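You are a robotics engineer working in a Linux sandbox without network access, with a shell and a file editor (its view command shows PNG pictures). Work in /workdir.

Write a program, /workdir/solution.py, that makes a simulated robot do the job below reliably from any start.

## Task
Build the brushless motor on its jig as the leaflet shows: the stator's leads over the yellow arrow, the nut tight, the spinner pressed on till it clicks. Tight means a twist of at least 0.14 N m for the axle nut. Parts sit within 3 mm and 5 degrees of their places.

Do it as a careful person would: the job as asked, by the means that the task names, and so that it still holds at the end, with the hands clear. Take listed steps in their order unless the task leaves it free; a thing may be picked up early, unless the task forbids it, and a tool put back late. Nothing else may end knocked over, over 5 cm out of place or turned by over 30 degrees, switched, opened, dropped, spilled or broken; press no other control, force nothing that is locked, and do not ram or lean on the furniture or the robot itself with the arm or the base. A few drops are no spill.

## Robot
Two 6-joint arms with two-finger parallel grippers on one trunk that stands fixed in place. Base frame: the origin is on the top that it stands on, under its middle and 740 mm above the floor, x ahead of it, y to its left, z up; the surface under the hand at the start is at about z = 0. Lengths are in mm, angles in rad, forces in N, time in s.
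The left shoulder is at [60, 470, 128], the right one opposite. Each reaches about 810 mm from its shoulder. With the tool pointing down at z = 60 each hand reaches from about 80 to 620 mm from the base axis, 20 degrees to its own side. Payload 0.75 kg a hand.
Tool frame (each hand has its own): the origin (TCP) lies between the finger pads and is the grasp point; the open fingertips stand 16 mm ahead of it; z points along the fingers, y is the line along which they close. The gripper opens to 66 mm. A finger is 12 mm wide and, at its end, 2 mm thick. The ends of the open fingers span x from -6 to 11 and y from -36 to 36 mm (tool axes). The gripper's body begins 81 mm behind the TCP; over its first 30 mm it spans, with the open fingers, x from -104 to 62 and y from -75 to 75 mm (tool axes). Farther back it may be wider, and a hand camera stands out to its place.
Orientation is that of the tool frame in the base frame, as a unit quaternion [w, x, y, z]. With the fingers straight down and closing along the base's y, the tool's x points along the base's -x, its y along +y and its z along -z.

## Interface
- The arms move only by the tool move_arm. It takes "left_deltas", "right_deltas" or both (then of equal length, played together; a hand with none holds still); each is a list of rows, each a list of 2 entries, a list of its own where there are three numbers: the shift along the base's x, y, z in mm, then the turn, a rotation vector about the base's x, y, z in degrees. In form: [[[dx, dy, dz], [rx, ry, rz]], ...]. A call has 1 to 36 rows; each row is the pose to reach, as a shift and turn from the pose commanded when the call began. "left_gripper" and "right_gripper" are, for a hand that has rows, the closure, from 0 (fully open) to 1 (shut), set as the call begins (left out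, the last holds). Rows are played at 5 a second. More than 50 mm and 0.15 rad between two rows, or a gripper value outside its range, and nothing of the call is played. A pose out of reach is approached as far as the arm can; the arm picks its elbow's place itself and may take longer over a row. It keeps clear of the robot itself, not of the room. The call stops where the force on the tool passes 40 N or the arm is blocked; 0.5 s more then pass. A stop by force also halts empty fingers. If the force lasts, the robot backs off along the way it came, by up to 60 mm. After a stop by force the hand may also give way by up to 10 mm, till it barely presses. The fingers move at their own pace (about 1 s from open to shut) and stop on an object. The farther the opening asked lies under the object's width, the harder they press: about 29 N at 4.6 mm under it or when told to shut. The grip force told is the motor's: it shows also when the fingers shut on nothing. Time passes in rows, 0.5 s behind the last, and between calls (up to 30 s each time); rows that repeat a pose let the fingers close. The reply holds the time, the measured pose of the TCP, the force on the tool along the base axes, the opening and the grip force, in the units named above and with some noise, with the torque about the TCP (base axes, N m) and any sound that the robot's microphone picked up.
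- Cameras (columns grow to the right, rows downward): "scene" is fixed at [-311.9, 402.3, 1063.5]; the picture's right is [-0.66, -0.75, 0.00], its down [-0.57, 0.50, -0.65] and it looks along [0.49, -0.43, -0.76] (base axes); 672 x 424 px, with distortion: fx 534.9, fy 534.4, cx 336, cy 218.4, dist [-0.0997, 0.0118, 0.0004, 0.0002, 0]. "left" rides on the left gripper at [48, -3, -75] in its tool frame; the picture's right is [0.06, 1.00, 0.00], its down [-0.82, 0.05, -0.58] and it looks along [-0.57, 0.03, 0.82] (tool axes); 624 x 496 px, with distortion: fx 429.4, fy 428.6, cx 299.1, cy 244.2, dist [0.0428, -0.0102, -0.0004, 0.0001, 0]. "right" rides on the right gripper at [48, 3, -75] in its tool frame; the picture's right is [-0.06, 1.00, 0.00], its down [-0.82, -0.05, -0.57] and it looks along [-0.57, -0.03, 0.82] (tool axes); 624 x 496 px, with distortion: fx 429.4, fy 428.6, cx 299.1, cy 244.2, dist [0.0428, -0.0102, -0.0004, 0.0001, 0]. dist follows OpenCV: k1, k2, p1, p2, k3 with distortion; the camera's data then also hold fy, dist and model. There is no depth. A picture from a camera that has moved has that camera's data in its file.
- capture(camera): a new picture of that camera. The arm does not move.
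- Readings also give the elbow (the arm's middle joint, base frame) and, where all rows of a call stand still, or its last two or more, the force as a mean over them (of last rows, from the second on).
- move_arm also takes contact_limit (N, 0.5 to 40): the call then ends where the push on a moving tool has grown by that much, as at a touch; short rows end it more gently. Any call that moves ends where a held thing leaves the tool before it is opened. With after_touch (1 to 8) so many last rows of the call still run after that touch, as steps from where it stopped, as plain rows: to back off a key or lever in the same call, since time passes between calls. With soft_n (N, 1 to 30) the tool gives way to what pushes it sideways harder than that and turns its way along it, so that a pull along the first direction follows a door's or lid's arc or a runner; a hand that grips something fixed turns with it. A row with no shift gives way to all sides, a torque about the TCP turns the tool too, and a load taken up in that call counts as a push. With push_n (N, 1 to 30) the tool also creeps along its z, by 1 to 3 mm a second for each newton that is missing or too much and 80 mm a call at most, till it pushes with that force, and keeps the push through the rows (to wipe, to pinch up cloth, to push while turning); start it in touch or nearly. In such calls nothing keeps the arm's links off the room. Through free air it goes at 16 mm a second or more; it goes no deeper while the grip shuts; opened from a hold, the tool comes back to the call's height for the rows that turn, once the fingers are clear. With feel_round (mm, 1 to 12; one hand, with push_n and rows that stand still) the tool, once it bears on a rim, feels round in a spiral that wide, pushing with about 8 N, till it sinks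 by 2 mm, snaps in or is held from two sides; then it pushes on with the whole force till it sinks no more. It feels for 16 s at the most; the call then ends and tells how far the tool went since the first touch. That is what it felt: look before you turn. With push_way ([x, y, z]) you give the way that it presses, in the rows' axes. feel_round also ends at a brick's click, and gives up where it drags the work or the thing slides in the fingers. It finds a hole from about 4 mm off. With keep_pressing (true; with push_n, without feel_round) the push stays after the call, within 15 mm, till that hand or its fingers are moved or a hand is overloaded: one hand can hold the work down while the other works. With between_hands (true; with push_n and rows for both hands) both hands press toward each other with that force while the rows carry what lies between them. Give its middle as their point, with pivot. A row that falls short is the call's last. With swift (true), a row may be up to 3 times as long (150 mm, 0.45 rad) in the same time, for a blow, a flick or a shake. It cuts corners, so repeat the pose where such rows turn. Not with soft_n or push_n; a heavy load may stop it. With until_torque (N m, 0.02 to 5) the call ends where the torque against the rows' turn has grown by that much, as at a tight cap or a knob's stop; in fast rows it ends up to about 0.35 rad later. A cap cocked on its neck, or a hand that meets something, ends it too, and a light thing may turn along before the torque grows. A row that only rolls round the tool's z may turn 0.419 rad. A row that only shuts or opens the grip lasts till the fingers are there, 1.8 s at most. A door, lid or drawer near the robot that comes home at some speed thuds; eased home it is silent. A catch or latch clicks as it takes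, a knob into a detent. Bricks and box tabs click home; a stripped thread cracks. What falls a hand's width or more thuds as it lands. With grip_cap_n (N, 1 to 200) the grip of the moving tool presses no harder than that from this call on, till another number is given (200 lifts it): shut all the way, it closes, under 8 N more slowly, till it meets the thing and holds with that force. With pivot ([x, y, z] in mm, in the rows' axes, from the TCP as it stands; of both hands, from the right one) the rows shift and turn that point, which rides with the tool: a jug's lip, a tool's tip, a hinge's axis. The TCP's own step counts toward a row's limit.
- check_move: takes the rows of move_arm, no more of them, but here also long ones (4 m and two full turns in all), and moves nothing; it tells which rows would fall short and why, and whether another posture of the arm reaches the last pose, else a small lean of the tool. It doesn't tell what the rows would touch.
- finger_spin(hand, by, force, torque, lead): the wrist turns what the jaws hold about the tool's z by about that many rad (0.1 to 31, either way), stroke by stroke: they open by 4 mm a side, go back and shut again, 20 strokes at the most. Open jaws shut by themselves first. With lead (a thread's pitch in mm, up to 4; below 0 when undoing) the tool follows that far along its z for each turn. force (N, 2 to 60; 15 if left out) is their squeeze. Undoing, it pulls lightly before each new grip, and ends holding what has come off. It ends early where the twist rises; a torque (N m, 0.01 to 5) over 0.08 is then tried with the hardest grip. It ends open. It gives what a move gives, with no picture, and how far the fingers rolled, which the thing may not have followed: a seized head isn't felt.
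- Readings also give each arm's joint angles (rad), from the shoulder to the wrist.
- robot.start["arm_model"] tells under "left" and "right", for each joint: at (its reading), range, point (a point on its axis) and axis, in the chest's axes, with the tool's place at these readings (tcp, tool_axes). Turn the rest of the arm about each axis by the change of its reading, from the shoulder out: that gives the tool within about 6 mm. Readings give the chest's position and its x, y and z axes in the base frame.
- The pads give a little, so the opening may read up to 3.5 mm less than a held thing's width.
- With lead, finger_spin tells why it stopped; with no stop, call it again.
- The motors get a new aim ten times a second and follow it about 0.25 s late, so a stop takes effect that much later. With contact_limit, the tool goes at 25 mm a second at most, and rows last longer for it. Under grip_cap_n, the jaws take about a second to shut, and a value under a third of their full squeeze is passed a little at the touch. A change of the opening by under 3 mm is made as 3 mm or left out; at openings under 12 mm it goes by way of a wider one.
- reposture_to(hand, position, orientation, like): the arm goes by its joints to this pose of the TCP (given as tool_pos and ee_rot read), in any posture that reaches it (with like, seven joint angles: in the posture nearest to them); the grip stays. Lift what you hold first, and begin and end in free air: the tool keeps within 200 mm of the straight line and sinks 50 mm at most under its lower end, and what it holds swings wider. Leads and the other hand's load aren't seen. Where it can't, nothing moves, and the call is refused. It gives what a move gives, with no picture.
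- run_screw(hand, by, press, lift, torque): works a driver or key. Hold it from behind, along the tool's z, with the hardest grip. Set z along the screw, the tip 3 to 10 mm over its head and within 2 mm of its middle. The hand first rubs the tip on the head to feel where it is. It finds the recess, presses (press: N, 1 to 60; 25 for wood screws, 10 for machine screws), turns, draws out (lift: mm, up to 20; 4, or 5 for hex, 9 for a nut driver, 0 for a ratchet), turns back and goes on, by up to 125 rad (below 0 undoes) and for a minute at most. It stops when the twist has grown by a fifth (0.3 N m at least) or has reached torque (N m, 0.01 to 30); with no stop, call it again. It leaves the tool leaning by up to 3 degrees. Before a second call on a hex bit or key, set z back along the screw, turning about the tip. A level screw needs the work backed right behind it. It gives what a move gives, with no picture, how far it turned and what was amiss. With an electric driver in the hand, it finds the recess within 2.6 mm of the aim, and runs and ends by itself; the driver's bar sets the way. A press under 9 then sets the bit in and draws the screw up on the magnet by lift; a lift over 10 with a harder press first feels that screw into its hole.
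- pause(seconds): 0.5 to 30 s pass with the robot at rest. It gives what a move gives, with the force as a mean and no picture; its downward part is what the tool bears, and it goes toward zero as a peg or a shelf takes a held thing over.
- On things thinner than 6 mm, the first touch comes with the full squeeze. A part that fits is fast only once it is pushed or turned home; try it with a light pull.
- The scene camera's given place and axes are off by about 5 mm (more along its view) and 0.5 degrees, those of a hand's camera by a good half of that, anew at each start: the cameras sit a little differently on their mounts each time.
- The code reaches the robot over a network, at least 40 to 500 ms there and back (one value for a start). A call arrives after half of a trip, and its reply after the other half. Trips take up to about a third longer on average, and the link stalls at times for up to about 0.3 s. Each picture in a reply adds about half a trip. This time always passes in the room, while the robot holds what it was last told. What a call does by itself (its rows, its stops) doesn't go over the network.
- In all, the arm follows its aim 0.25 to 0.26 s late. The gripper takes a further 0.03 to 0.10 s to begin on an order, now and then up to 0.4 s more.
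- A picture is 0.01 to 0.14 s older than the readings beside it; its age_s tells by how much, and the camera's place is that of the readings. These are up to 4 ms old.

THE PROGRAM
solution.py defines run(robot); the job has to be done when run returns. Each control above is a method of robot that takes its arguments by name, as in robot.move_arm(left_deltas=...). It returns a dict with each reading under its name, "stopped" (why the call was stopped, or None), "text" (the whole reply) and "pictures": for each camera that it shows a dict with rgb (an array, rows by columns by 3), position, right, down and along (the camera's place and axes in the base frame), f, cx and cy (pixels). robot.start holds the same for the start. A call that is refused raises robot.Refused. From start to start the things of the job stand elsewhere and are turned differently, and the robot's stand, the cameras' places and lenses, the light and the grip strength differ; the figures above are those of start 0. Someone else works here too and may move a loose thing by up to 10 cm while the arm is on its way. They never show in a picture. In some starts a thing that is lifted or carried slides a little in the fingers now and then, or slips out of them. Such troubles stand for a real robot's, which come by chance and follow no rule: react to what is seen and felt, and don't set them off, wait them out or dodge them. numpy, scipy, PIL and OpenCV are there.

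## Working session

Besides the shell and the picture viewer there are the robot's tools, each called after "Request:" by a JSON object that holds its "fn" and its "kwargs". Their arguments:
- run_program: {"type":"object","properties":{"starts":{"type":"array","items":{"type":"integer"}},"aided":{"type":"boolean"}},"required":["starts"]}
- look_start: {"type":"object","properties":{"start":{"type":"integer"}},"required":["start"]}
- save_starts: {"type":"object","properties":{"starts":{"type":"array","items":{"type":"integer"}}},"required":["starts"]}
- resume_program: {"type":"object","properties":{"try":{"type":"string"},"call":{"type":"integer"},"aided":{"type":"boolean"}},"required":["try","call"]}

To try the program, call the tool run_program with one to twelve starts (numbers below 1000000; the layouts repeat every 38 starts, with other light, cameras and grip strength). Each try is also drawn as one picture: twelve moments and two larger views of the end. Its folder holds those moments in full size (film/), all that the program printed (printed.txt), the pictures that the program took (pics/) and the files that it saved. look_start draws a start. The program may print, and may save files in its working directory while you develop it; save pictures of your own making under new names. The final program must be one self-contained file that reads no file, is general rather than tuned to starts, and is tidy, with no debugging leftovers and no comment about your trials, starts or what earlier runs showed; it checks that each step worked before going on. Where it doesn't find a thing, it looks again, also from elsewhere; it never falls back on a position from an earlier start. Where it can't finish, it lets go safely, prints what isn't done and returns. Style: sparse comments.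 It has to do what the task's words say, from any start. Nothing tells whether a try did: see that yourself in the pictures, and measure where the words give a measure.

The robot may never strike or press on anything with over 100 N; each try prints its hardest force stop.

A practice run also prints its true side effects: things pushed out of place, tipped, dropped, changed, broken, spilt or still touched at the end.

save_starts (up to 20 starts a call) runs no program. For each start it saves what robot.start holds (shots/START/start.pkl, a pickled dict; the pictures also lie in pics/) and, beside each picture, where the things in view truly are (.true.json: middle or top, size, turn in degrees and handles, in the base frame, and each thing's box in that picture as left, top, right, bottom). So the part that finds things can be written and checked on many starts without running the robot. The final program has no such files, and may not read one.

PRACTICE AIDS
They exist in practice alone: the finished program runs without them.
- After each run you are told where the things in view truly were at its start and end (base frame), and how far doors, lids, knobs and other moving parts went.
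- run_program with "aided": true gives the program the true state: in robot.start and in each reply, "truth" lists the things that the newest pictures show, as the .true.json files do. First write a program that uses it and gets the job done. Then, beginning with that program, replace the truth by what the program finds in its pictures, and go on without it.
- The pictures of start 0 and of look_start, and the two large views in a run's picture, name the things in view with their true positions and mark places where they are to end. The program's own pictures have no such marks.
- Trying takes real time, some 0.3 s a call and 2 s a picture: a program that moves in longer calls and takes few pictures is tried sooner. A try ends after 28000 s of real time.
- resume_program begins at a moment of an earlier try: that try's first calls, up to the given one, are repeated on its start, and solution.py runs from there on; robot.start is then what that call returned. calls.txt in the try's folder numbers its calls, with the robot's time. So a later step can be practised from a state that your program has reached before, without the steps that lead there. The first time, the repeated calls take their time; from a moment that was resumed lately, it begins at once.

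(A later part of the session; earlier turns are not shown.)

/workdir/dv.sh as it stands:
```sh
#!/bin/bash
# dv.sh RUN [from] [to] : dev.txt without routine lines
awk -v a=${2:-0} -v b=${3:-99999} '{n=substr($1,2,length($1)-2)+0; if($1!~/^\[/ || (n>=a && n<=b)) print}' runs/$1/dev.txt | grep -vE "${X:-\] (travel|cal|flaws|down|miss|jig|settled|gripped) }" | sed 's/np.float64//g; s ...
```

```bash
cd /workdir && cat src/50_hand.py src/60_room.py
```

```text
# ---------------------------------------------------------------- an arm

JOINTS = [0, 1, 3, 4, 5, 6]
LAST_RESORT = 50  # The cost of a move that is never planned for, but made if nothing else is left.
DEAD_BAND = np.array([3.5, 11, 10, 3.5, 4.5, 6]) / 1000
# Joint offsets, sag, the camera's seat (shift, turn) and the shoulder's seat (shift, tilt).
FLAWS = np.array([0.05] * 6 + [0.02] * 6 + [1, 1, 1] + [0.006] * 3 + [15, 15, 3, 0.003, 0.003])


class Chain:
    def __init__(self, start, side):
        model, chest = start["arm_model"][side], np.array(start["chest position"])
        self.rest = np.array(model["at"])[JOINTS]
        self.low, self.high = np.array(model["range"])[JOINTS].T
        self.high[0] = 1.39  # Turned farther inward, the arm would meet the trunk.
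        self.points = np.array(model["point"])[JOINTS] + chest
        self.axes = unit(np.array(model["axis"])[JOINTS])
        self.tip = pose(orthonormal(np.array(model["tool_axes"]).T), model["tcp"] + chest)
        self.shoulder = self.points[1]
        straight, J = self.solve(np.r_[self.rest[:3], 0, 0, 0])
        self.signs = np.sign((straight[:3, :3].T @ J[3:])[[2, 1, 2], [3, 4, 5]])

    def solve(self, q):
        """The tool's pose and Jacobian."""
        R, t, axes, points = np.eye(3), np.zeros(3), [], []
        for axis, point, turn in zip(self.axes, self.points, q - self.rest):
            axes.append(R @ axis)
            points.append(R @ point + t)
            R = R @ rot(axis * turn)
            t = points[-1] - R @ point
        T = pose(R, t) @ self.tip
        return T, np.r_[np.cross(axes, T[:3, 3] - points).T, np.array(axes).T]

    def forward(self, q):
        return self.solve(q)[0]

    def refine(self, T, q):
        for _ in range(8):
            now, J = self.solve(q)
            miss = np.r_[T[:3, 3] - now[:3, 3], rotvec(T[:3, :3] @ now[:3, :3].T)]
            step = np.linalg.lstsq(J, miss, rcond=1e-6)[0]
            q = q + step / max(1, abs(step).max() / 0.3)
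            if abs(step).max() < 1e-4:
                break
        return q

    def inverse(self, T):
        """Joints for a pose, with the elbow up and the wrist bent down; None if out of reach."""
        elbow, wrist = self.points[2], self.points[4]
        upper, fore = norm(elbow - self.shoulder), norm(wrist - elbow)
        goal = apply(T @ inv(self.tip), wrist) - self.shoulder
        if not 130 < norm(goal) < upper + fore - 7 or self.off_base(T) < 180:
            return None

        def angles(v):
            d = norm(v)
            lift = np.arcsin(v[2] / d) + np.arccos((upper ** 2 + d * d - fore ** 2) / (2 * upper * d))
            bend = np.arccos((upper ** 2 + fore ** 2 - d * d) / (2 * upper * fore))
            return np.array([azimuth(v) * self.axes[0, 2], -lift, -bend])

        q = self.rest.copy()
        q[:3] += angles(goal) - angles(wrist - self.shoulder)
        q[0] = wrap(q[0])
        q[3:] = 0
        R = self.forward(q)[:3, :3].T @ T[:3, :3]
        q[3:] = np.arctan2(R[1, 2], R[0, 2]), np.arccos(np.clip(R[2, 2], -1, 1)), np.arctan2(R[2, 1], -R[2, 0])
        q[3:] *= self.signs
        if (q < self.low + 0.05).any() or (q > self.high - 0.05).any() or not self.tucked_in(q, 8):
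            return None
        return q

    def tucked_in(self, q, margin=0):
        """Whether the elbow keeps off any wall beside or behind the arm."""
        turns = q - self.rest
        elbow = rot(self.axes[0] * turns[0]) @ rot(self.axes[1] * turns[1]) @ (self.points[2] - self.shoulder)
        return elbow[1] * np.sign(self.shoulder[1]) < 70 - margin and elbow[0] > margin - 180

    def off_base(self, T):
        return norm(apply(T, -Z * 90) - self.shoulder + Z * 78)

    def strain(self, q):
        """A cost that grows as the wrist straightens, and is high where no room is left for corrections."""
        if q is None:
            return np.inf
        if (q[4] < 0.3 or q[2] < 0.65 or (q < self.low + 0.13).any() or (q > self.high - 0.09).any()
                or self.off_base(self.forward(q)) < 190):
            return LAST_RESORT
        return 10 * max(0, 0.75 - q[4]) ** 2


def finger_shape(width):
    edges = []
    for s in (-1, 1):
        y = s * (width / 2 + 0.1)
        edges += [line((7.2, y, 16), (0.1, y, 16), 6, -s * Y, DARK),
                  line((-1.73, y, 14), (-9.75, y, -34), 14, -s * Y - X, DARK),
                  line((9.03, y + 2.05 * s, 14.5), (11.78, y + 6.67 * s, 2), 10, X + Z, DARK)]
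    return lambda eye: np.concatenate(edges)


class Hand:
    """One arm. Its poses are true ones: the readings corrected by what its camera saw of the jig."""

    def __init__(self, robot, side):
        self.robot, self.side = robot, side
        self.chain = Chain(robot.start, side)
        self.bias, self.first, self.pairs, self.sounds = np.zeros(3), np.eye(3), [], ""
        self.note(robot.start)
        self.first = self.read[:3, :3]
        # The hand starts out told to point straight down, and sags a little from there.
        sag = rotvec(DOWN @ self.first.T) * (slant(self.read) < 0.05)
        self.aim = self.q + DEAD_BAND * (np.linalg.pinv(self.chain.solve(self.q)[1][3:5] * DEAD_BAND) @ sag[:2])
        self.lag = np.array([-DEAD_BAND, DEAD_BAND])
        self.mount = inv(self.read) @ Picture(robot.start["pictures"][side]).told
        self.seat = self.mount
        self.flaws = np.zeros(len(FLAWS))
        self.sights = []
        self.part = self.held = None

    def note(self, reply):
        self.reply = reply
        w, *xyz = reply[self.side + "_ee_rot"]
        self.read = pose(Rotation.from_quat([*xyz, w]).as_matrix(), reply[self.side + "_tool_pos"])
        unbiased = shift(self.bias - self.read[:3, :3] @ self.first.T @ self.bias) @ self.read
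        self.q = self.chain.refine(unbiased, np.array(reply[self.side + "_joint angles"])[JOINTS])
        self.width = reply[self.side + "_width"]
        self.force = np.array(reply[self.side + "_wrist_force"])
        self.moment = reply[self.side + "_moment"][2]
        self.sounds += str(reply.get("heard", ""))

    def camera(self, q, flaws=None):
        f = self.flaws if flaws is None else flaws
        load = -self.chain.solve(q)[1][2] / 400
        base = pose(rot([f[21], f[22], 0]), f[18:21])
        return base @ self.chain.forward(q + f[:6] + f[6:12] * load) @ nudged(self.seat, f[12:18])

    def tool(self, q=None):
        return self.camera(self.q if q is None else q) @ inv(self.seat)

    def joints(self, T):
        read = T
        for _ in range(3):
            q = self.chain.inverse(read)
            if q is None:
                return None
            read = T @ inv(self.tool(q)) @ self.chain.forward(q)
        return self.chain.inverse(read)

    def look(self):
        picture = Picture(self.robot.capture(camera=self.side)["pictures"][self.side])
        tool = picture.told @ inv(self.mount)
        # The camera's and the tool's readings differ by a constant shift.
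        self.pairs.append(np.c_[np.eye(3) - self.read[:3, :3] @ self.first.T, tool[:3, 3] - self.read[:3, 3]])
        rows = np.concatenate(self.pairs + [0.3 * np.eye(3, 4)])
        self.bias = np.linalg.lstsq(rows[:, :3], rows[:, 3], rcond=None)[0]
        self.q = picture.q = self.chain.refine(tool, self.q)
        picture.pose = self.camera(picture.q)
        corners = np.array([[8.7, 0, 16], [-1.4, 0, 16], [8.7, 1.5, 16], [-12.5, 0, -50], [20, 20, -35],
                            [20, 70, -35], [-12.5, 70, -50]]) + Y * self.width / 2
        for s in (-1, 1):
            picture.hide(picture.lens(apply(inv(self.seat), corners * [1, s, 1])))
        return picture

    def find_fingers(self, pictures):
        """Learns where the camera really sits from where it sees the open fingers."""
        views = [copy.copy(picture) for picture in pictures]
        for view in views:
            view.pose, view.free = np.eye(4), np.ones_like(view.free)
        fits = [Fit(views, finger_shape(66), inv(self.mount), [3, 3, 4, 0.007, 0.007, 0.007], (14, 8, 4, 2, 2),
                    inv(self.mount) @ shift([x, y, 0])) for x in (-3, 3) for y in (-4, 0, 4)]
        best = best_fit(fits)
        if best.quality > 0.6:
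            self.seat = inv(best.pose)
        return best.quality > 0.6

    def learn(self, picture=None, jig=None, fit=None):
        """Works out the arm's flaws, with a new sight of the jig if there is one."""
        if picture:
            play = np.diag([0.25] * 3 + [0.0012] * 3) ** 2
            spread = 4 * np.linalg.inv(fit.info + 1e-6 * np.eye(6)) + play
            weight = np.linalg.inv(np.linalg.cholesky(spread))
            self.sights.append((picture.q, inv(picture.pose) @ fit.pose, jig, weight))

        def misses(z):
            seen = [weight @ offset(T, inv(self.camera(q, z * FLAWS)) @ jig) for q, T, jig, weight in self.sights]
            return np.concatenate([z, *seen])

        self.flaws = FLAWS * least_squares(misses, self.flaws / FLAWS, method="lm", ftol=1e-4, xtol=1e-4).x

    def rows(self, aims):
        start, turn, rows = self.chain.forward(self.aim), np.zeros(3), []
        for T in map(self.chain.forward, aims):
            short = rotvec(T[:3, :3] @ start[:3, :3].T)
            turn = min((short, short - 2 * np.pi * unit(short)), key=lambda v: norm(v - turn))
            rows.append([(T[:3, 3] - start[:3, 3]).round(3).tolist(), np.degrees(turn).round(4).tolist()])
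        return rows

    def allowed(self, path):
        """Whether the robot can follow a path of joint poses without meeting itself."""
        picks = np.unique(np.linspace(0, len(path) - 1, 30).round().astype(int))
        try:
            reply = self.robot.check_move(**{self.side + "_deltas": self.rows(np.array(path)[picks])})
        except self.robot.Refused:
            return False
        return not any("fall short" in key for key in reply)

    def play(self, aims, **options):
        """Sends joint aims as rows; tells whether they were all played."""
        self.note(self.robot.move_arm(**{self.side + "_deltas": self.rows(aims)}, **options))
        done = not self.reply["stopped"] and not any("out of reach" in key for key in self.reply)
        self.aim = np.array(aims[-1] if done else self.q)
        if self.part and (self.width < self.part.waist - 8 or "left the tool" in str(self.reply["stopped"])):
            part, self.part = self.part, None
            raise Trouble(f"the {part.name} slipped out of the hand")
        return done

    def roll(self, end, step=0.148, **options):
        """Turns the last joint alone."""
        angles = np.linspace(self.aim[5], end, int(abs(end - self.aim[5]) / step) + 2)[1:]
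        aims = [np.r_[self.aim[:5], angle] for angle in angles]
        return all(self.play(aims[first:first + 36], **options) for first in range(0, len(aims), 36))

    def eased(self):
        """The lead over the joints that leaves none of them about to slip."""
        return np.clip(self.aim - self.q, *(self.lag + [[1], [-1]] * DEAD_BAND * 0.6))

    def is_pushed(self):
        """Whether the force reading is more than the joints' friction explains."""
        return norm(self.force) > 26 or self.force[2] > 12

    def grip(self, width, **options):
        self.play([self.q + self.eased()] * 2, **{self.side + "_gripper": float(np.clip(1 - width / 66, 0, 1))}, **options)

    def between(self, a, b, step=28):
        """Joint poses that lead from one to another in rows of allowed length."""
        poses = [self.chain.forward(a + (b - a) * k / 4) for k in range(5)]
        moves = np.array([offset(A, B) for A, B in zip(poses, poses[1:])])
        count = int(4 * max(norm(moves[:, :3]).max() / step, norm(moves[:, 3:]).max() / 0.1)) + 1
        return [a + (b - a) * k / count for k in range(1, count + 1)]

    def straight(self, A, B, step=6):
        """Joint poses along a straight line; None if part of it is out of reach."""
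        move = offset(A, B)
        count = int(max(norm(move[:3]) / step, norm(move[3:]) / 0.05)) + 1
        path = [self.joints(nudged(A, move * k / count)) for k in range(1, count + 1)]
        if any(q is None for q in path) or abs(np.diff([path[0], *path], axis=0)).max() > 0.3:
            return None
        return path

    def slide(self, T, step=6, **options):
        path = self.straight(self.tool(), T, step)
        if path is None or abs(path[0] - self.q).max() > 0.3:
            return False
        return self.follow(path, **options)

    def follow(self, path, **options):
        """Goes through joint poses, leading each joint by the lag that its friction causes."""
        path = np.array([self.q, *path])
        ways = np.clip(np.diff(path, axis=0) / 0.001, -1, 1)
        aims = path[1:] + self.lag.mean(0) + ways * (self.lag[1] - self.lag[0]) / 2
        for first in range(0, len(aims), 30):
            if not self.play(aims[first:first + 30], **options):
                return False
        for j in np.flatnonzero((abs(ways[-1]) == 1) & (abs(path[-1] - path[-5:][0]) > 0.006)):
            self.lag[:, j] += 0.6 * (self.aim[j] - self.q[j] - self.lag[int(ways[-1, j] > 0), j])
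        return True

    def settle(self, T, sideways=0.5, upright=1.0, angle=0.015, point=(0, 0, 0), tries=14):
        """Nudges the sticking joints till the tool, or a point on it, is where T puts it."""
        scale = np.array([sideways, sideways, upright, angle, angle, 1.5 * angle])
        for _ in range(tries):
            now = self.tool()
            miss = np.r_[apply(T, point) - apply(now, point), rotvec(T[:3, :3] @ now[:3, :3].T)] / scale
            if max(norm(miss[:2]), abs(miss[2]), norm(miss[3:5]), abs(miss[5])) < 1:
                return True
            J = self.chain.solve(self.q)[1]
            J[:3] += np.cross(J[3:].T, now[:3, :3] @ point).T
            step = cheapest_step(J / scale[:, None], miss)
            step /= max(1, abs(step).max() / 0.03)
            way, before = (step > 0).astype(int), self.q
            lead = np.where(step == 0, self.eased(), self.lag[way, range(6)])
            if not self.play([before + step + lead]) or self.is_pushed():
                return False
            for j in np.flatnonzero(step):
                change = self.aim[j] - self.q[j] - self.lag[way[j], j]
                if abs(self.q[j] - before[j]) < 0.001:
                    change = np.sign(step[j]) * max(0.001, 0.2 * DEAD_BAND[j], 0.6 * abs(step[j]))
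                else:
                    change *= 0.6
                self.lag[way[j], j] += change
                self.lag[1 - way[j], j] += 0.4 * change
            half = np.clip((self.lag[1] - self.lag[0]) / 2, 0.6 * DEAD_BAND, 1.6 * DEAD_BAND)
            self.lag = self.lag.mean(0) + [-half, half]
        return False


def cheapest_step(J, miss):
    """The joint step that best removes a miss, moving few joints, as each lands with some scatter."""
    best = (np.inf, None)
    for choice in range(1, 64):
        used = (choice >> np.arange(6)) % 2 == 1
        step = np.zeros(6)
        step[used] = np.linalg.lstsq(J[:, used], miss, rcond=None)[0]
        scatter = np.where(abs(step) > 0.003, 0.0015, 0.0025) * used
        cost = ((miss - J @ step) ** 2).sum() + ((J * scatter) ** 2).sum()
        if cost < best[0]:
            best = (cost, step)
    return best[1]



# ---------------------------------------------------------------- keeping clear

RIGHT_SHOULDER = np.array([60, -470])
BOARD_TOP, BOARD_HALF = 12.0, np.array([90, 95])
# The pegs on the two boards, as (x, y, radius, top).
STATOR_PEGS = [(-55, -55, 7, 26), (50, -55, 7, 26), (50, 40, 5, 26), (-35, 40, 16.5, 16.5), (-35, 40, 9, 27)]
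ROTOR_PEGS = [(-45, -55, 5, 25), (50, -55, 3.5, 17)]


class Solid:
    """A box, or a cylinder along z, between two corners in some frame."""

    def __init__(self, T, low, high, turned=False):
        low, high = np.array(low, float), np.array(high, float)
        self.into, self.half, self.turned = inv(T @ shift((low + high) / 2)), (high - low) / 2, turned

    def cover(self, picture):
        """Hides this solid in a picture."""
        points = lattice(-self.half, self.half, max(20, self.half.max() / 6))
        if self.turned:
            points[:, :2] *= np.minimum(1, self.half[0] / (norm(points[:, :2]) + 1e-9))[:, None]
        seen = apply(inv(self.into @ picture.pose), points)
        if (seen[:, 2] > 10).any():
            picture.hide(picture.lens(seen[seen[:, 2] > 10]))

    def distance(self, points):
        local = abs(apply(self.into, points))
        gaps = local - self.half
        if self.turned:
            gaps = np.stack([norm(local[..., :2]) - self.half[0], gaps[..., 2]], -1)
        return norm(np.maximum(gaps, 0)) + np.minimum(gaps.max(-1), 0)


def cylinder(T, radius, low, high):
    return Solid(T, (-radius, -radius, low), (radius, radius, high), True)


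def part_solids(part, T):
    leads = [Solid(T, (20, -6, 0), (44, 6, 5))] if part is STATOR else []
    return [cylinder(T, *size) for size in part.bulk] + leads


@functools.lru_cache
def gripper_balls(width):
    """Balls (x, y, z, radius) that cover the gripper, in the tool's frame."""
    balls = []
    for depth in (0, 3, 7, 12, 18, 25, 33, 42, 52, 63, 74):
        front, thick = 8.7 + 0.22 * depth + max(0, depth - 40) * 0.7, 1.8 + 0.37 * min(depth, 55)
        points = lattice((-1.4 - 0.167 * depth, 0, 0), (front, thick, 0), 5 + depth / 5)
        for s in (-1, 1):
            balls.append(np.c_[(points + [0, width / 2, 16 - depth]) * [1, s, 1], np.full(len(points), depth / 25)])
    for low, high, step in [((-22, -72, -108), (29, 72, -84), 19), ((32, -12, -93), (60, 12, -70), 14),
                            ((-103, -24, -152), (-20, 24, -103), 25)]:
        points = lattice(low, high, step)
        balls.append(np.c_[points, np.full(len(points), 8)])
    balls.append([[0, 0, z, 48] for z in (-150, -180, -210)])
    return np.concatenate(balls)


def load_balls(part, held):
    rings = [arc(r, z, 12, ANY)[:, 0] for r in (part.radius, part.radius / 2) for z in (0, part.height / 2)]
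    points = np.concatenate(rings + [[Z * part.height]] + ([[X * 33, X * 44]] if part is STATOR else []))
    return np.c_[apply(held, points), np.zeros(len(points))]


class Room:
    """What stands about, as lists of solids under names."""

    def __init__(self):
        base = np.eye(4)
        self.tops = {}
        self.solids = {
            "table": [Solid(base, (-2000, -2000, -100), (2000, 2000, 0))],
            "robot": [cylinder(base, 60, 0, 600)]
            + [cylinder(shift([60, y, 0]), r, 0, z) for y in (-470, 470) for r, z in ((105, 22), (65, 150))]}

    def set_jig(self, T, stack):
        self.tops["jig"] = (T, (50, 60), JIG_TOP + 2)
        self.solids["jig"] = [Solid(T, (-50, -60, 0), (50, 60, JIG_TOP)), cylinder(T, 42, 0, 26)]
        self.solids["axle"] = [cylinder(T, *size) for size in [(9.8, 20, BOSS_TOP), (5, 20, AXLE_TOP), *stack]]
        if stack:
            self.solids["axle"].append(Solid(T, (-44, -6, STATOR.seat), (-20, 6, STATOR.seat + 5)))

    def set_leaflet(self, T):
        self.solids["leaflet"] = [Solid(T, (-3, -212, -4), (12, 212, 300)),
                                  Solid(T @ inv(LEAFLET_LEAN), (90, -212, 0), (195, 212, 130))]

    def set_walls(self, front, right):
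        self.solids["walls"] = [Solid(np.eye(4), (-2000, -2000, 0), (2000, right, 2000)),
                                Solid(np.eye(4), (front, -2000, 0), (2000, 2000, 2000))]

    def add_board(self, T):
        self.tops[len(self.tops)] = (T, BOARD_HALF, BOARD_TOP)
        self.solids.setdefault("boards", []).append(Solid(T, (*-BOARD_HALF, 0), (*BOARD_HALF, BOARD_TOP)))
        self.solids.setdefault("rails", []).append(Solid(T, (-90, 87, 0), (90, 95, 34)))

    def add_pegs(self, T, pegs):
        self.solids.setdefault("pegs", []).extend(cylinder(T @ shift([x, y, 0]), r, 0, z) for x, y, r, z in pegs)

    def cover(self, picture, names):
        for name in names:
            for solid in self.solids.get(name, []):
                solid.cover(picture)

    def ground(self, points, margin=0):
        """The height of what lies under points; NaN within a margin of a step."""
        heights = np.zeros(np.shape(points)[:-1])
        for T, half, top in self.tops.values():
            outside = (abs(apply(inv(T), points)[..., :2]) - half).max(-1)
            heights += np.where(abs(outside) < margin, np.nan, top * (outside < 0))
        return heights

    def grounded(self, part, T, eye):
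        """A part's pose, moved along the line of sight till it no longer sinks into what it lies on."""
        middle = apply(T, part.middle)
        sunk = self.ground(middle) + apply(part.resting(T[:3, :3]), part.middle)[2] - middle[2]
        return shift((eye - middle) / (eye - middle)[2] * (sunk if 0 < sunk < 7 else 0)) @ T

    def gaps(self, poses, balls, skip=()):
        """The gap to each solid at each pose."""
        poses = np.reshape(poses, (-1, 4, 4))
        points = balls[:, :3] @ poses[:, :3, :3].transpose(0, 2, 1) + poses[:, None, :3, 3]
        solids = [solid for name, group in self.solids.items() if name not in skip for solid in group]
        return np.array([(solid.distance(points) - balls[:, 3]).min(1) for solid in solids]).T

    def crowding(self, poses, balls, skip=(), room=8):
        """A cost for each pose that grows as things come near, and is infinite where they touch."""
        gaps = self.gaps(poses, balls, skip)
        return np.where(gaps.min(1) < 0.3, np.inf, (np.maximum(1 - gaps / room, 0) ** 2).sum(1))
```

```bash
cd /workdir && nproc && free -g && cat d7.py devlog.py build.sh dv.sh && ./build.sh devlog.py d7.py && python -c "import ast;ast.parse(open('solution.py').read())" && python -m pyflakes solution.py | head
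```

```text
2
               total        used        free      shared  buff/cache   available
Mem:               3           0           3           0           0           3
Swap:              0           0           0
def truth(part,T,anywhere=False):
    if SPY is None or not SPY.truth: return ''
    pool=[t for l in SPY.log[-90:] for t in l[3].get('truth',[])] if anywhere else SPY.truth
    c=apply(T,part.middle+(X*11 if part is STATOR else 0)); ts=[t for t in pool if t['name']==NAMES[part.name]]
    if not ts: return None
    j=[t for t in SPY.start['truth'] if t['name']=='motor jig']
    if j and hasattr(SPY,'jig0'): c=apply(inv(SPY.jig0),c)+[*j[0]['centre'][:2],0]
    t=min(ts,key=lambda t:norm(c-t['centre'])); return f"{(c-t['centre']).round(1)} T{np.degrees(tilt(T)):.0f}/{t['tilt']}"
_cal=Bench.calibrate
def _cal2(b,h):
    _cal(b,h)
    if h is b.right: SPY.jig0=b.jig.copy(); SPY.extra['jig0']=b.jig.copy()
Bench.calibrate=_cal2
def mark(tag,b=None):
    if tag=='survey': SPY.extra.setdefault('survey',[]).append(SPY.n); return
    say('=====',tag); dump(b,tag)
def _enc(v):
    if isinstance(v,Part): return ('@part',v.name)
    if isinstance(v,Solid): return ('@solid',v.__dict__)
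    if isinstance(v,dict): return {_enc(k):_enc(x) for k,x in v.items()}
    if isinstance(v,list): return [_enc(x) for x in v]
    return v
def _dec(v):
    if isinstance(v,tuple) and len(v)==2 and isinstance(v[0],str) and v[0]=='@part': return {p.name:p for p in PARTS}[v[1]]
    if isinstance(v,tuple) and len(v)==2 and isinstance(v[0],str) and v[0]=='@solid': o=Solid.__new__(Solid); o.__dict__.update(v[1]); return o
    if isinstance(v,dict): return {_dec(k):_dec(x) for k,x in v.items()}
    if isinstance(v,list): return [_dec(x) for x in v]
    return v
def dump(b,tag):
    hs=lambda h:{k:v for k,v in h.__dict__.items() if k not in('robot','chain','reply')}
    _pk.dump(dict(n=SPY.n,start=dict(SPY.start),jig0=SPY.jig0,state=_enc(dict(right=hs(b.right),left=hs(b.left),room=b.room.__dict__,bench={k:v for k,v in b.__dict__.items() if k not in('robot','left','right','room')}))),open(f'state_{tag}.pkl','wb'))
def restore(r,run,tag):
    d=_pk.load(open(f'/workdir/runs/{run}/state_{tag}.pkl','rb')); now=r.start; r.start=d['start']; r.n=d['n']; r.jig0=d['jig0']; b=Builder(r); s=_dec(d['state'])
    for h in(b.right,b.left): h.__dict__.update(s[h.side]); h.reply=now
    b.room.__dict__.update(s['room']); b.__dict__.update(s['bench']); return b
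RESUME=None
_run=run
def run(robot):
    r=Spy(robot); r.extra={}; t0=_tm.time()
    try:
        if RESUME and r.start['time']>1:
            R=min(RESUME,key=lambda R:norm(_pk.load(open(f'/workdir/runs/{R[0]}/state_{R[1]}.pkl','rb'))['state']['right']['read'][:3,3]-r.start['right_tool_pos']))
            b=restore(r,*R[:2]); k=[p.name for p in PARTS].index(R[1])
            for part in PARTS[k:k+R[2]]: mark(part.name,b); b.mount(part)
            b.park(b.right)
        else: _run(r)
    except Exception: say(_tb.format_exc()); print('EXCEPTION')
    say('time',_tm.time()-t0,_tm.process_time()); r.save(**r.extra)


import pickle as _pk, time as _tm, traceback as _tb
DEG=np.array([1,1,1,57.3,57.3,57.3])
NAMES={'stator':'wound stator','lower bearing':'ball bearing','upper bearing':'ball bearing','spacer':'brass spacer','rotor bell':'rotor bell','collar':'axle collar','nut':'axle nut','spinner':'spinner cap'}
SPY=None; CAP=1400
class Spy:
    def __init__(s,robot):
        global SPY; SPY=s
        s._r=robot; s.start=robot.start; s.Refused=robot.Refused; s.log=[]; s.truth=robot.start.get('truth'); s.n=0; s.f=open('dev.txt','w'); s.fits=[]; s.shots=[]; s.t0=_tm.time()
    def __getattr__(s,name):
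        fn=getattr(s._r,name)
        def call(**kw):
            if s.n>CAP or _tm.time()-s.t0>4200: raise RuntimeError('cap')
            o=fn(**kw); s.n+=1
            if 'truth' in o: s.truth=o['truth']
            s.log.append((s.n,name,kw,{k:(v if k!='pictures' else {c:{a:(b if a!='rgb' else cv2.imencode('.png',b)[1]) for a,b in p.items()} for c,p in v.items()}) for k,v in o.items()}))
            for k in o:
                if 'sound' in k or 'heard' in k: say('SOUND',k,o[k])
            return o
        return call
    def save(s,**extra): _pk.dump(dict(start=dict(s.start),log=s.log,fits=s.fits,shots=s.shots,**extra),open('log.pkl','wb'))
def say(*a):
    if SPY is None: return
    with np.printoptions(suppress=True,precision=1,floatmode='fixed',linewidth=200): print(f'[{SPY.n}]',*[round(float(x),2) if isinstance(x,float) else x for x in a],file=SPY.f,flush=True)
def truth(part,T):
    if SPY is None or not SPY.truth: return ''
    c=apply(T,part.middle+(X*11 if part is STATOR else 0)); ts=[t for t in SPY.truth if t['name']==NAMES[part.name]]
    if not ts: return None
    t=min(ts,key=lambda t:norm(c-t['centre'])); return f"{(c-t['centre']).round(1)} T{np.degrees(tilt(T)):.0f}/{t['tilt']}"
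_look=Hand.look
def _look2(h):
    p=_look(h); p.n=SPY.n; p.side=h.side; SPY.shots.append((SPY.n,h.side,p.pose.copy(),h.width,h.seat.copy(),p.q.copy())); return p
Hand.look=_look2
_fit=Fit.__init__
def _fit2(f,pictures,shape,*a,**k):
    _fit(f,pictures,shape,*a,**k); p=pictures[0]
    if SPY is not None and hasattr(p,'n'): SPY.fits.append((p.n,getattr(shape,'__name__',''),p.project(shape(apply(inv(f.pose),p.eye))[:,0],f.pose).astype(np.float32),f.hits,f.quality,f.pose))
Fit.__init__=_fit2
#!/bin/bash
# build.sh final | build.sh [dev files]; lines ending in "#dev" are dropped from the final build
cd /workdir
if [ "$1" = final ]; then cat src/*.py | grep -v '#dev$' > solution.py; else cat src/*.py "$@" > solution.py; fi
python3 -c "import ast;ast.parse(open('solution.py').read())"
#!/bin/bash
# dv.sh RUN [from] [to] : dev.txt without routine lines
awk -v a=${2:-0} -v b=${3:-99999} '{n=substr($1,2,length($1)-2)+0; if($1!~/^\[/ || (n>=a && n<=b)) print}' runs/$1/dev.txt | grep -vE "${X:-\] (travel|cal|flaws|down|miss|jig|settled|gripped) }" | sed 's/np.float64//g; s/array//g' | cut -c1-${W:-170}
python3.13: No module named pyflakes
```

Request:
{"fn": "run_program", "kwargs": {"starts": [76,44,45,46,48,49,51,53], "aided": true}}

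```text
start 76: the program ran to its end; ended at 655 s after 516 calls; force stops 0; side effects: none; picture: runs/023_start76/film.png
truly, at the start (base frame, mm): wound stator middle [205.0, 102.0, 9.0], turned 179.0 degrees; ball bearing middle [353.0, 131.0, 23.0], turned -102.0 degrees; ball bearing middle [331.0, 28.0, 23.0], turned -102.0 degrees; brass spacer middle [423.0, 8.0, 24.0], turned -102.0 degrees; rotor bell middle [309.0, -390.0, 33.0], turned -103.0 degrees; axle collar middle [179.0, -348.0, 22.0], turned -65.0 degrees; axle nut middle [215.0, -375.0, 19.0], turned 170.0 degrees; spinner cap middle [476.0, -298.0, 19.0], turned -69.0 degrees; rotor parts board middle [248.0, -365.0, 17.0], turned -65.0 degrees; motor jig middle [330.0, -150.0, 43.0], turned -90.0 degrees; motor leaflet middle [619.0, -150.0, 133.0], turned -90.0 degrees
truly, at the end (base frame, mm): wound stator middle [320.0, -150.0, 34.0], turned -90.0 degrees; rotor bell middle [330.0, -150.0, 50.0], turned -74.0 degrees; spinner cap middle [330.0, -150.0, 90.0], turned -14.0 degrees; rotor parts board middle [248.0, -366.0, 17.0], turned -65.0 degrees; motor jig middle [330.0, -150.0, 43.0], turned -90.0 degrees; motor leaflet middle [619.0, -150.0, 133.0], turned -90.0 degrees

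start 44: the program ran to its end; ended at 873 s after 662 calls; force stops 0; side effects: none; picture: runs/023_start44/film.png
truly, at the start (base frame, mm): wound stator middle [319.0, 120.0, 17.0], turned -51.0 degrees; ball bearing middle [195.0, 143.0, 23.0], turned -124.0 degrees; ball bearing middle [136.0, 56.0, 23.0], turned -124.0 degrees; brass spacer middle [215.0, 3.0, 24.0], turned -124.0 degrees; rotor bell middle [383.0, -384.0, 33.0], turned -100.0 degrees; axle collar middle [330.0, -281.0, 22.0], turned -93.0 degrees; axle nut middle [245.0, -272.0, 7.0], turned -5.0 degrees; spinner cap middle [264.0, -472.0, 19.0], turned 24.0 degrees; rotor parts board middle [383.0, -329.0, 17.0], turned -93.0 degrees; motor jig middle [330.0, -150.0, 43.0], turned -90.0 degrees; motor leaflet middle [605.0, -137.0, 133.0], turned -91.0 degrees
truly, at the end (base frame, mm): wound stator middle [319.0, -149.0, 34.0], turned -91.0 degrees; rotor bell middle [331.0, -150.0, 50.0], turned -69.0 degrees; spinner cap middle [331.0, -150.0, 89.0], turned -101.0 degrees; rotor parts board middle [383.0, -329.0, 17.0], turned -93.0 degrees; motor jig middle [330.0, -150.0, 43.0], turned -90.0 degrees; motor leaflet middle [605.0, -137.0, 133.0], turned -91.0 degrees

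start 45: the program ran to its end; ended at 931 s after 570 calls; force stops 0; side effects: none; picture: runs/023_start45/film.png
truly, at the start (base frame, mm): wound stator middle [176.0, 51.0, 14.0], turned -154.0 degrees; ball bearing middle [259.0, 134.0, 23.0], turned -99.0 degrees; ball bearing middle [243.0, 31.0, 23.0], turned -99.0 degrees; brass spacer middle [337.0, 17.0, 24.0], turned -99.0 degrees; rotor bell middle [205.0, -90.0, 21.0], turned -9.0 degrees; axle collar middle [317.0, -286.0, 22.0], turned -84.0 degrees; axle nut middle [421.0, -276.0, 19.0], turned 20.0 degrees; spinner cap middle [221.0, -214.0, 19.0], turned -146.0 degrees; stator parts board middle [305.0, 72.0, 17.0], turned -99.0 degrees; rotor parts board middle [376.0, -325.0, 17.0], turned -84.0 degrees; motor jig middle [330.0, -150.0, 43.0], turned -90.0 degrees; motor leaflet middle [600.0, -150.0, 133.0], turned -91.0 degrees
truly, at the end (base frame, mm): wound stator middle [319.0, -151.0, 34.0], turned -90.0 degrees; brass spacer middle [330.0, -150.0, 56.0], turned -114.0 degrees; rotor bell middle [331.0, -150.0, 50.0], turned -24.0 degrees; spinner cap middle [331.0, -150.0, 89.0], turned 104.0 degrees; rotor parts board middle [376.0, -325.0, 17.0], turned -84.0 degrees; motor jig middle [330.0, -150.0, 43.0], turned -90.0 degrees; motor leaflet middle [600.0, -150.0, 133.0], turned -91.0 degrees

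start 46: the program ran to its end; ended at 1075 s after 742 calls; force stops 0; side effects: none; picture: runs/023_start46/film.png
truly, at the start (base frame, mm): wound stator middle [374.0, 175.0, 9.0], turned 67.0 degrees; ball bearing middle [279.0, 88.0, 23.0], turned -91.0 degrees; ball bearing middle [278.0, -17.0, 23.0], turned -91.0 degrees; brass spacer middle [373.0, -18.0, 24.0], turned -91.0 degrees; rotor bell middle [433.0, -474.0, 21.0], turned -85.0 degrees; axle collar middle [323.0, -278.0, 22.0], turned -95.0 degrees; axle nut middle [158.0, -179.0, 7.0], turned -154.0 degrees; spinner cap middle [435.0, -367.0, 31.0], turned -48.0 degrees; stator parts board middle [333.0, 33.0, 17.0], turned -91.0 degrees; motor jig middle [330.0, -150.0, 43.0], turned -90.0 degrees; rotor parts board middle [374.0, -327.0, 17.0], turned -95.0 degrees; motor leaflet middle [595.0, -49.0, 133.0], turned -90.0 degrees
truly, at the end (base frame, mm): wound stator middle [319.0, -150.0, 34.0], turned -90.0 degrees; rotor bell middle [330.0, -149.0, 50.0], turned -40.0 degrees; axle collar middle [330.0, -150.0, 73.0], turned -86.0 degrees; axle nut middle [377.0, -143.0, 32.0], turned 107.0 degrees; spinner cap middle [435.0, -367.0, 31.0], turned -48.0 degrees; rotor parts board middle [374.0, -328.0, 17.0], turned -95.0 degrees; motor jig middle [330.0, -150.0, 43.0], turned -90.0 degrees
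Stopped: the nut is nowhere to be seen. Not done: nut, spinner.

start 48: the program ran to its end; ended at 903 s after 604 calls; force stops 0; side effects: none; picture: runs/023_start48/film.png
truly, at the start (base frame, mm): wound stator middle [305.0, 163.0, 9.0], turned -76.0 degrees; ball bearing middle [268.0, 99.0, 23.0], turned -97.0 degrees; ball bearing middle [256.0, -6.0, 23.0], turned -97.0 degrees; brass spacer middle [350.0, -17.0, 24.0], turned -97.0 degrees; rotor bell middle [465.0, -337.0, 21.0], turned 93.0 degrees; axle collar middle [284.0, -283.0, 22.0], turned -89.0 degrees; axle nut middle [339.0, -481.0, 7.0], turned 173.0 degrees; spinner cap middle [447.0, -152.0, 19.0], turned -173.0 degrees; rotor parts board middle [339.0, -327.0, 17.0], turned -89.0 degrees; motor jig middle [330.0, -150.0, 43.0], turned -90.0 degrees; motor leaflet middle [619.0, -150.0, 133.0], turned -90.0 degrees
truly, at the end (base frame, mm): wound stator middle [322.0, -155.0, 34.0], turned -95.0 degrees; rotor bell middle [333.0, -156.0, 50.0], turned 99.0 degrees; spinner cap middle [333.0, -156.0, 89.0], turned -24.0 degrees; rotor parts board middle [340.0, -327.0, 17.0], turned -89.0 degrees; motor jig middle [333.0, -156.0, 43.0], turned -95.0 degrees; motor leaflet middle [619.0, -150.0, 133.0], turned -90.0 degrees

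start 49: the program ran to its end; ended at 769 s after 568 calls; force stops 0; side effects: none; picture: runs/023_start49/film.png
truly, at the start (base frame, mm): wound stator middle [216.0, -142.0, 9.0], turned -73.0 degrees; ball bearing middle [261.0, 90.0, 23.0], turned -72.0 degrees; ball bearing middle [293.0, -10.0, 23.0], turned -72.0 degrees; brass spacer middle [383.0, 19.0, 24.0], turned -72.0 degrees; rotor bell middle [200.0, -379.0, 21.0], turned 63.0 degrees; axle collar middle [322.0, -337.0, 22.0], turned -95.0 degrees; axle nut middle [400.0, -254.0, 7.0], turned -173.0 degrees; spinner cap middle [293.0, -505.0, 19.0], turned 61.0 degrees; stator parts board middle [330.0, 55.0, 17.0], turned -72.0 degrees; motor jig middle [330.0, -150.0, 43.0], turned -90.0 degrees; rotor parts board middle [373.0, -386.0, 17.0], turned -95.0 degrees; motor leaflet middle [610.0, -204.0, 133.0], turned -91.0 degrees
truly, at the end (base frame, mm): wound stator middle [319.0, -150.0, 34.0], turned -90.0 degrees; ball bearing middle [330.0, -150.0, 64.0], turned -88.0 degrees; ball bearing middle [330.0, -150.0, 47.0], turned -88.0 degrees; brass spacer middle [330.0, -150.0, 56.0], turned -80.0 degrees; rotor bell middle [330.0, -150.0, 50.0], turned 77.0 degrees; spinner cap middle [330.0, -150.0, 89.0], turned -167.0 degrees; rotor parts board middle [373.0, -386.0, 17.0], turned -95.0 degrees; motor jig middle [330.0, -150.0, 43.0], turned -90.0 degrees; motor leaflet middle [610.0, -204.0, 133.0], turned -91.0 degrees

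start 51: the program ran to its end; ended at 704 s after 575 calls; force stops 0; side effects: none; picture: runs/023_start51/film.png
truly, at the start (base frame, mm): wound stator middle [146.0, 32.0, 9.0], turned 46.0 degrees; ball bearing middle [222.0, 93.0, 23.0], turned -95.0 degrees; ball bearing middle [214.0, -12.0, 23.0], turned -95.0 degrees; brass spacer middle [308.0, -20.0, 24.0], turned -95.0 degrees; rotor bell middle [198.0, -250.0, 21.0], turned -166.0 degrees; axle collar middle [290.0, -280.0, 22.0], turned -91.0 degrees; axle nut middle [467.0, -89.0, 7.0], turned -27.0 degrees; spinner cap middle [417.0, -481.0, 19.0], turned 127.0 degrees; rotor parts board middle [345.0, -326.0, 17.0], turned -91.0 degrees; stator parts board middle [273.0, 33.0, 17.0], turned -95.0 degrees; motor jig middle [330.0, -150.0, 43.0], turned -90.0 degrees; motor leaflet middle [617.0, -237.0, 133.0], turned -90.0 degrees
truly, at the end (base frame, mm): wound stator middle [319.0, -150.0, 34.0], turned -90.0 degrees; brass spacer middle [330.0, -150.0, 56.0], turned -110.0 degrees; rotor bell middle [330.0, -150.0, 50.0], turned 178.0 degrees; spinner cap middle [330.0, -150.0, 89.0], turned 104.0 degrees; rotor parts board middle [344.0, -326.0, 17.0], turned -91.0 degrees; motor jig middle [330.0, -150.0, 43.0], turned -90.0 degrees; motor leaflet middle [617.0, -237.0, 133.0], turned -90.0 degrees

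start 53: the program ran to its end; ended at 727 s after 595 calls; force stops 0; side effects: none; picture: runs/023_start53/film.png
truly, at the start (base frame, mm): wound stator middle [395.0, 37.0, 21.0], turned 171.0 degrees; ball bearing middle [266.0, 57.0, 23.0], turned -79.0 degrees; ball bearing middle [286.0, -46.0, 23.0], turned -79.0 degrees; brass spacer middle [379.0, -29.0, 24.0], turned -79.0 degrees; rotor bell middle [210.0, -420.0, 21.0], turned -178.0 degrees; axle collar middle [295.0, -345.0, 22.0], turned -90.0 degrees; axle nut middle [541.0, -391.0, 7.0], turned 88.0 degrees; spinner cap middle [324.0, -523.0, 19.0], turned -103.0 degrees; rotor parts board middle [350.0, -390.0, 17.0], turned -90.0 degrees; motor jig middle [330.0, -200.0, 43.0], turned -90.0 degrees
truly, at the end (base frame, mm): wound stator middle [319.0, -200.0, 34.0], turned -90.0 degrees; rotor bell middle [330.0, -200.0, 50.0], turned -147.0 degrees; spinner cap middle [330.0, -200.0, 89.0], turned 95.0 degrees; rotor parts board middle [350.0, -390.0, 17.0], turned -90.0 degrees; motor jig middle [330.0, -200.0, 43.0], turned -90.0 degrees; motor leaflet middle [585.0, -141.0, 133.0], turned -96.0 degrees
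```

```bash
cd /workdir && for s in 76 44 45 46 48 49 51 53; do echo "== $s"; grep -E "TROUBLE|wrench|SOUND|^\[[0-9]+\] time" runs/023_start$s/dev.txt | cut -c1-200; done
```

```text
== 76
[428] wrench 0.03 [0, 1, 17, 20, 28] 23.6
[482] SOUND heard snap
[516] time 868.56 109.14
== 44
[104] TROUBLE the stator is not where it was
[145] TROUBLE the fingers met something beside the stator
[589] wrench 0.04 [0, 3, 8, 6, 12, 15, 18, 23, 22] 23.0
[643] SOUND heard snap
[662] time 1221.06 148.46
== 45
[465] wrench 0.04 [0, -4, 0, 3, 3, 10, 16, 17, 18, 22, 20] 23.1
[485] wrench 0.04 [0, -6, 4, -4, 0, 6, 12, 10, 14, 14, 20, 25] 23.1
[553] SOUND heard snap
[570] time 1255.25 111.46
== 46
[123] TROUBLE the stator is not where it was
[500] TROUBLE the nut has come off the axle
[742] time 1276.07 210.24
== 48
[296] TROUBLE the rotor bell slipped out of the hand
[513] wrench 0.06 [0, 0, 9, 16, 18, 18, 16, 22, 22] 24.0
[587] SOUND heard snap
[604] time 1177.91 113.1
== 49
[464] wrench 0.07 [0, -8, 11, 14, 12, 12, 12, 19, 13, 9, 17, 12, 17, 9, 8, 10, 1, 5, 7, 5, 3, 3, 0, -4, 2, -6, -10, -9, -6, 1, 2, 7, 10, 11, 13, 19, 14, 18, 19, 16, 18, 24] 23.1
[477] wrench 0.07 [0, 11, 13, 23, 22] 23.8
[553] SOUND heard snap
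[568] time 1169.11 111.64
== 51
[498] wrench 0.04 [0, 2, 14, 8, 14, 1, -1, 6, 5, -2, -9, -2, -10, -8, -7, -7, 2, 9, 8, 18, 16, 19, 18, 12, 17, 19, 21, 13, 19, 22, 21] 23.0
[558] SOUND heard snap
[575] time 1099.22 113.35
== 53
[374] TROUBLE the nut is not where it was
[513] wrench 0.06 [0, 0, 4, 12, 12, 8, 12, 5, 10, 12, 5, 5, 1, 1, 1, 0, 1, -2, -2, -6, 0, -8, -9, -10, -11, -7, -1, 0, 9, 7, 10, 11, 15, 13, 16, 16, 15, 18, 15, 18, 19, 19, 17, 18, 21, 21] 23.2
[577] SOUND heard snap
[595] time 1120.35 121.6
```

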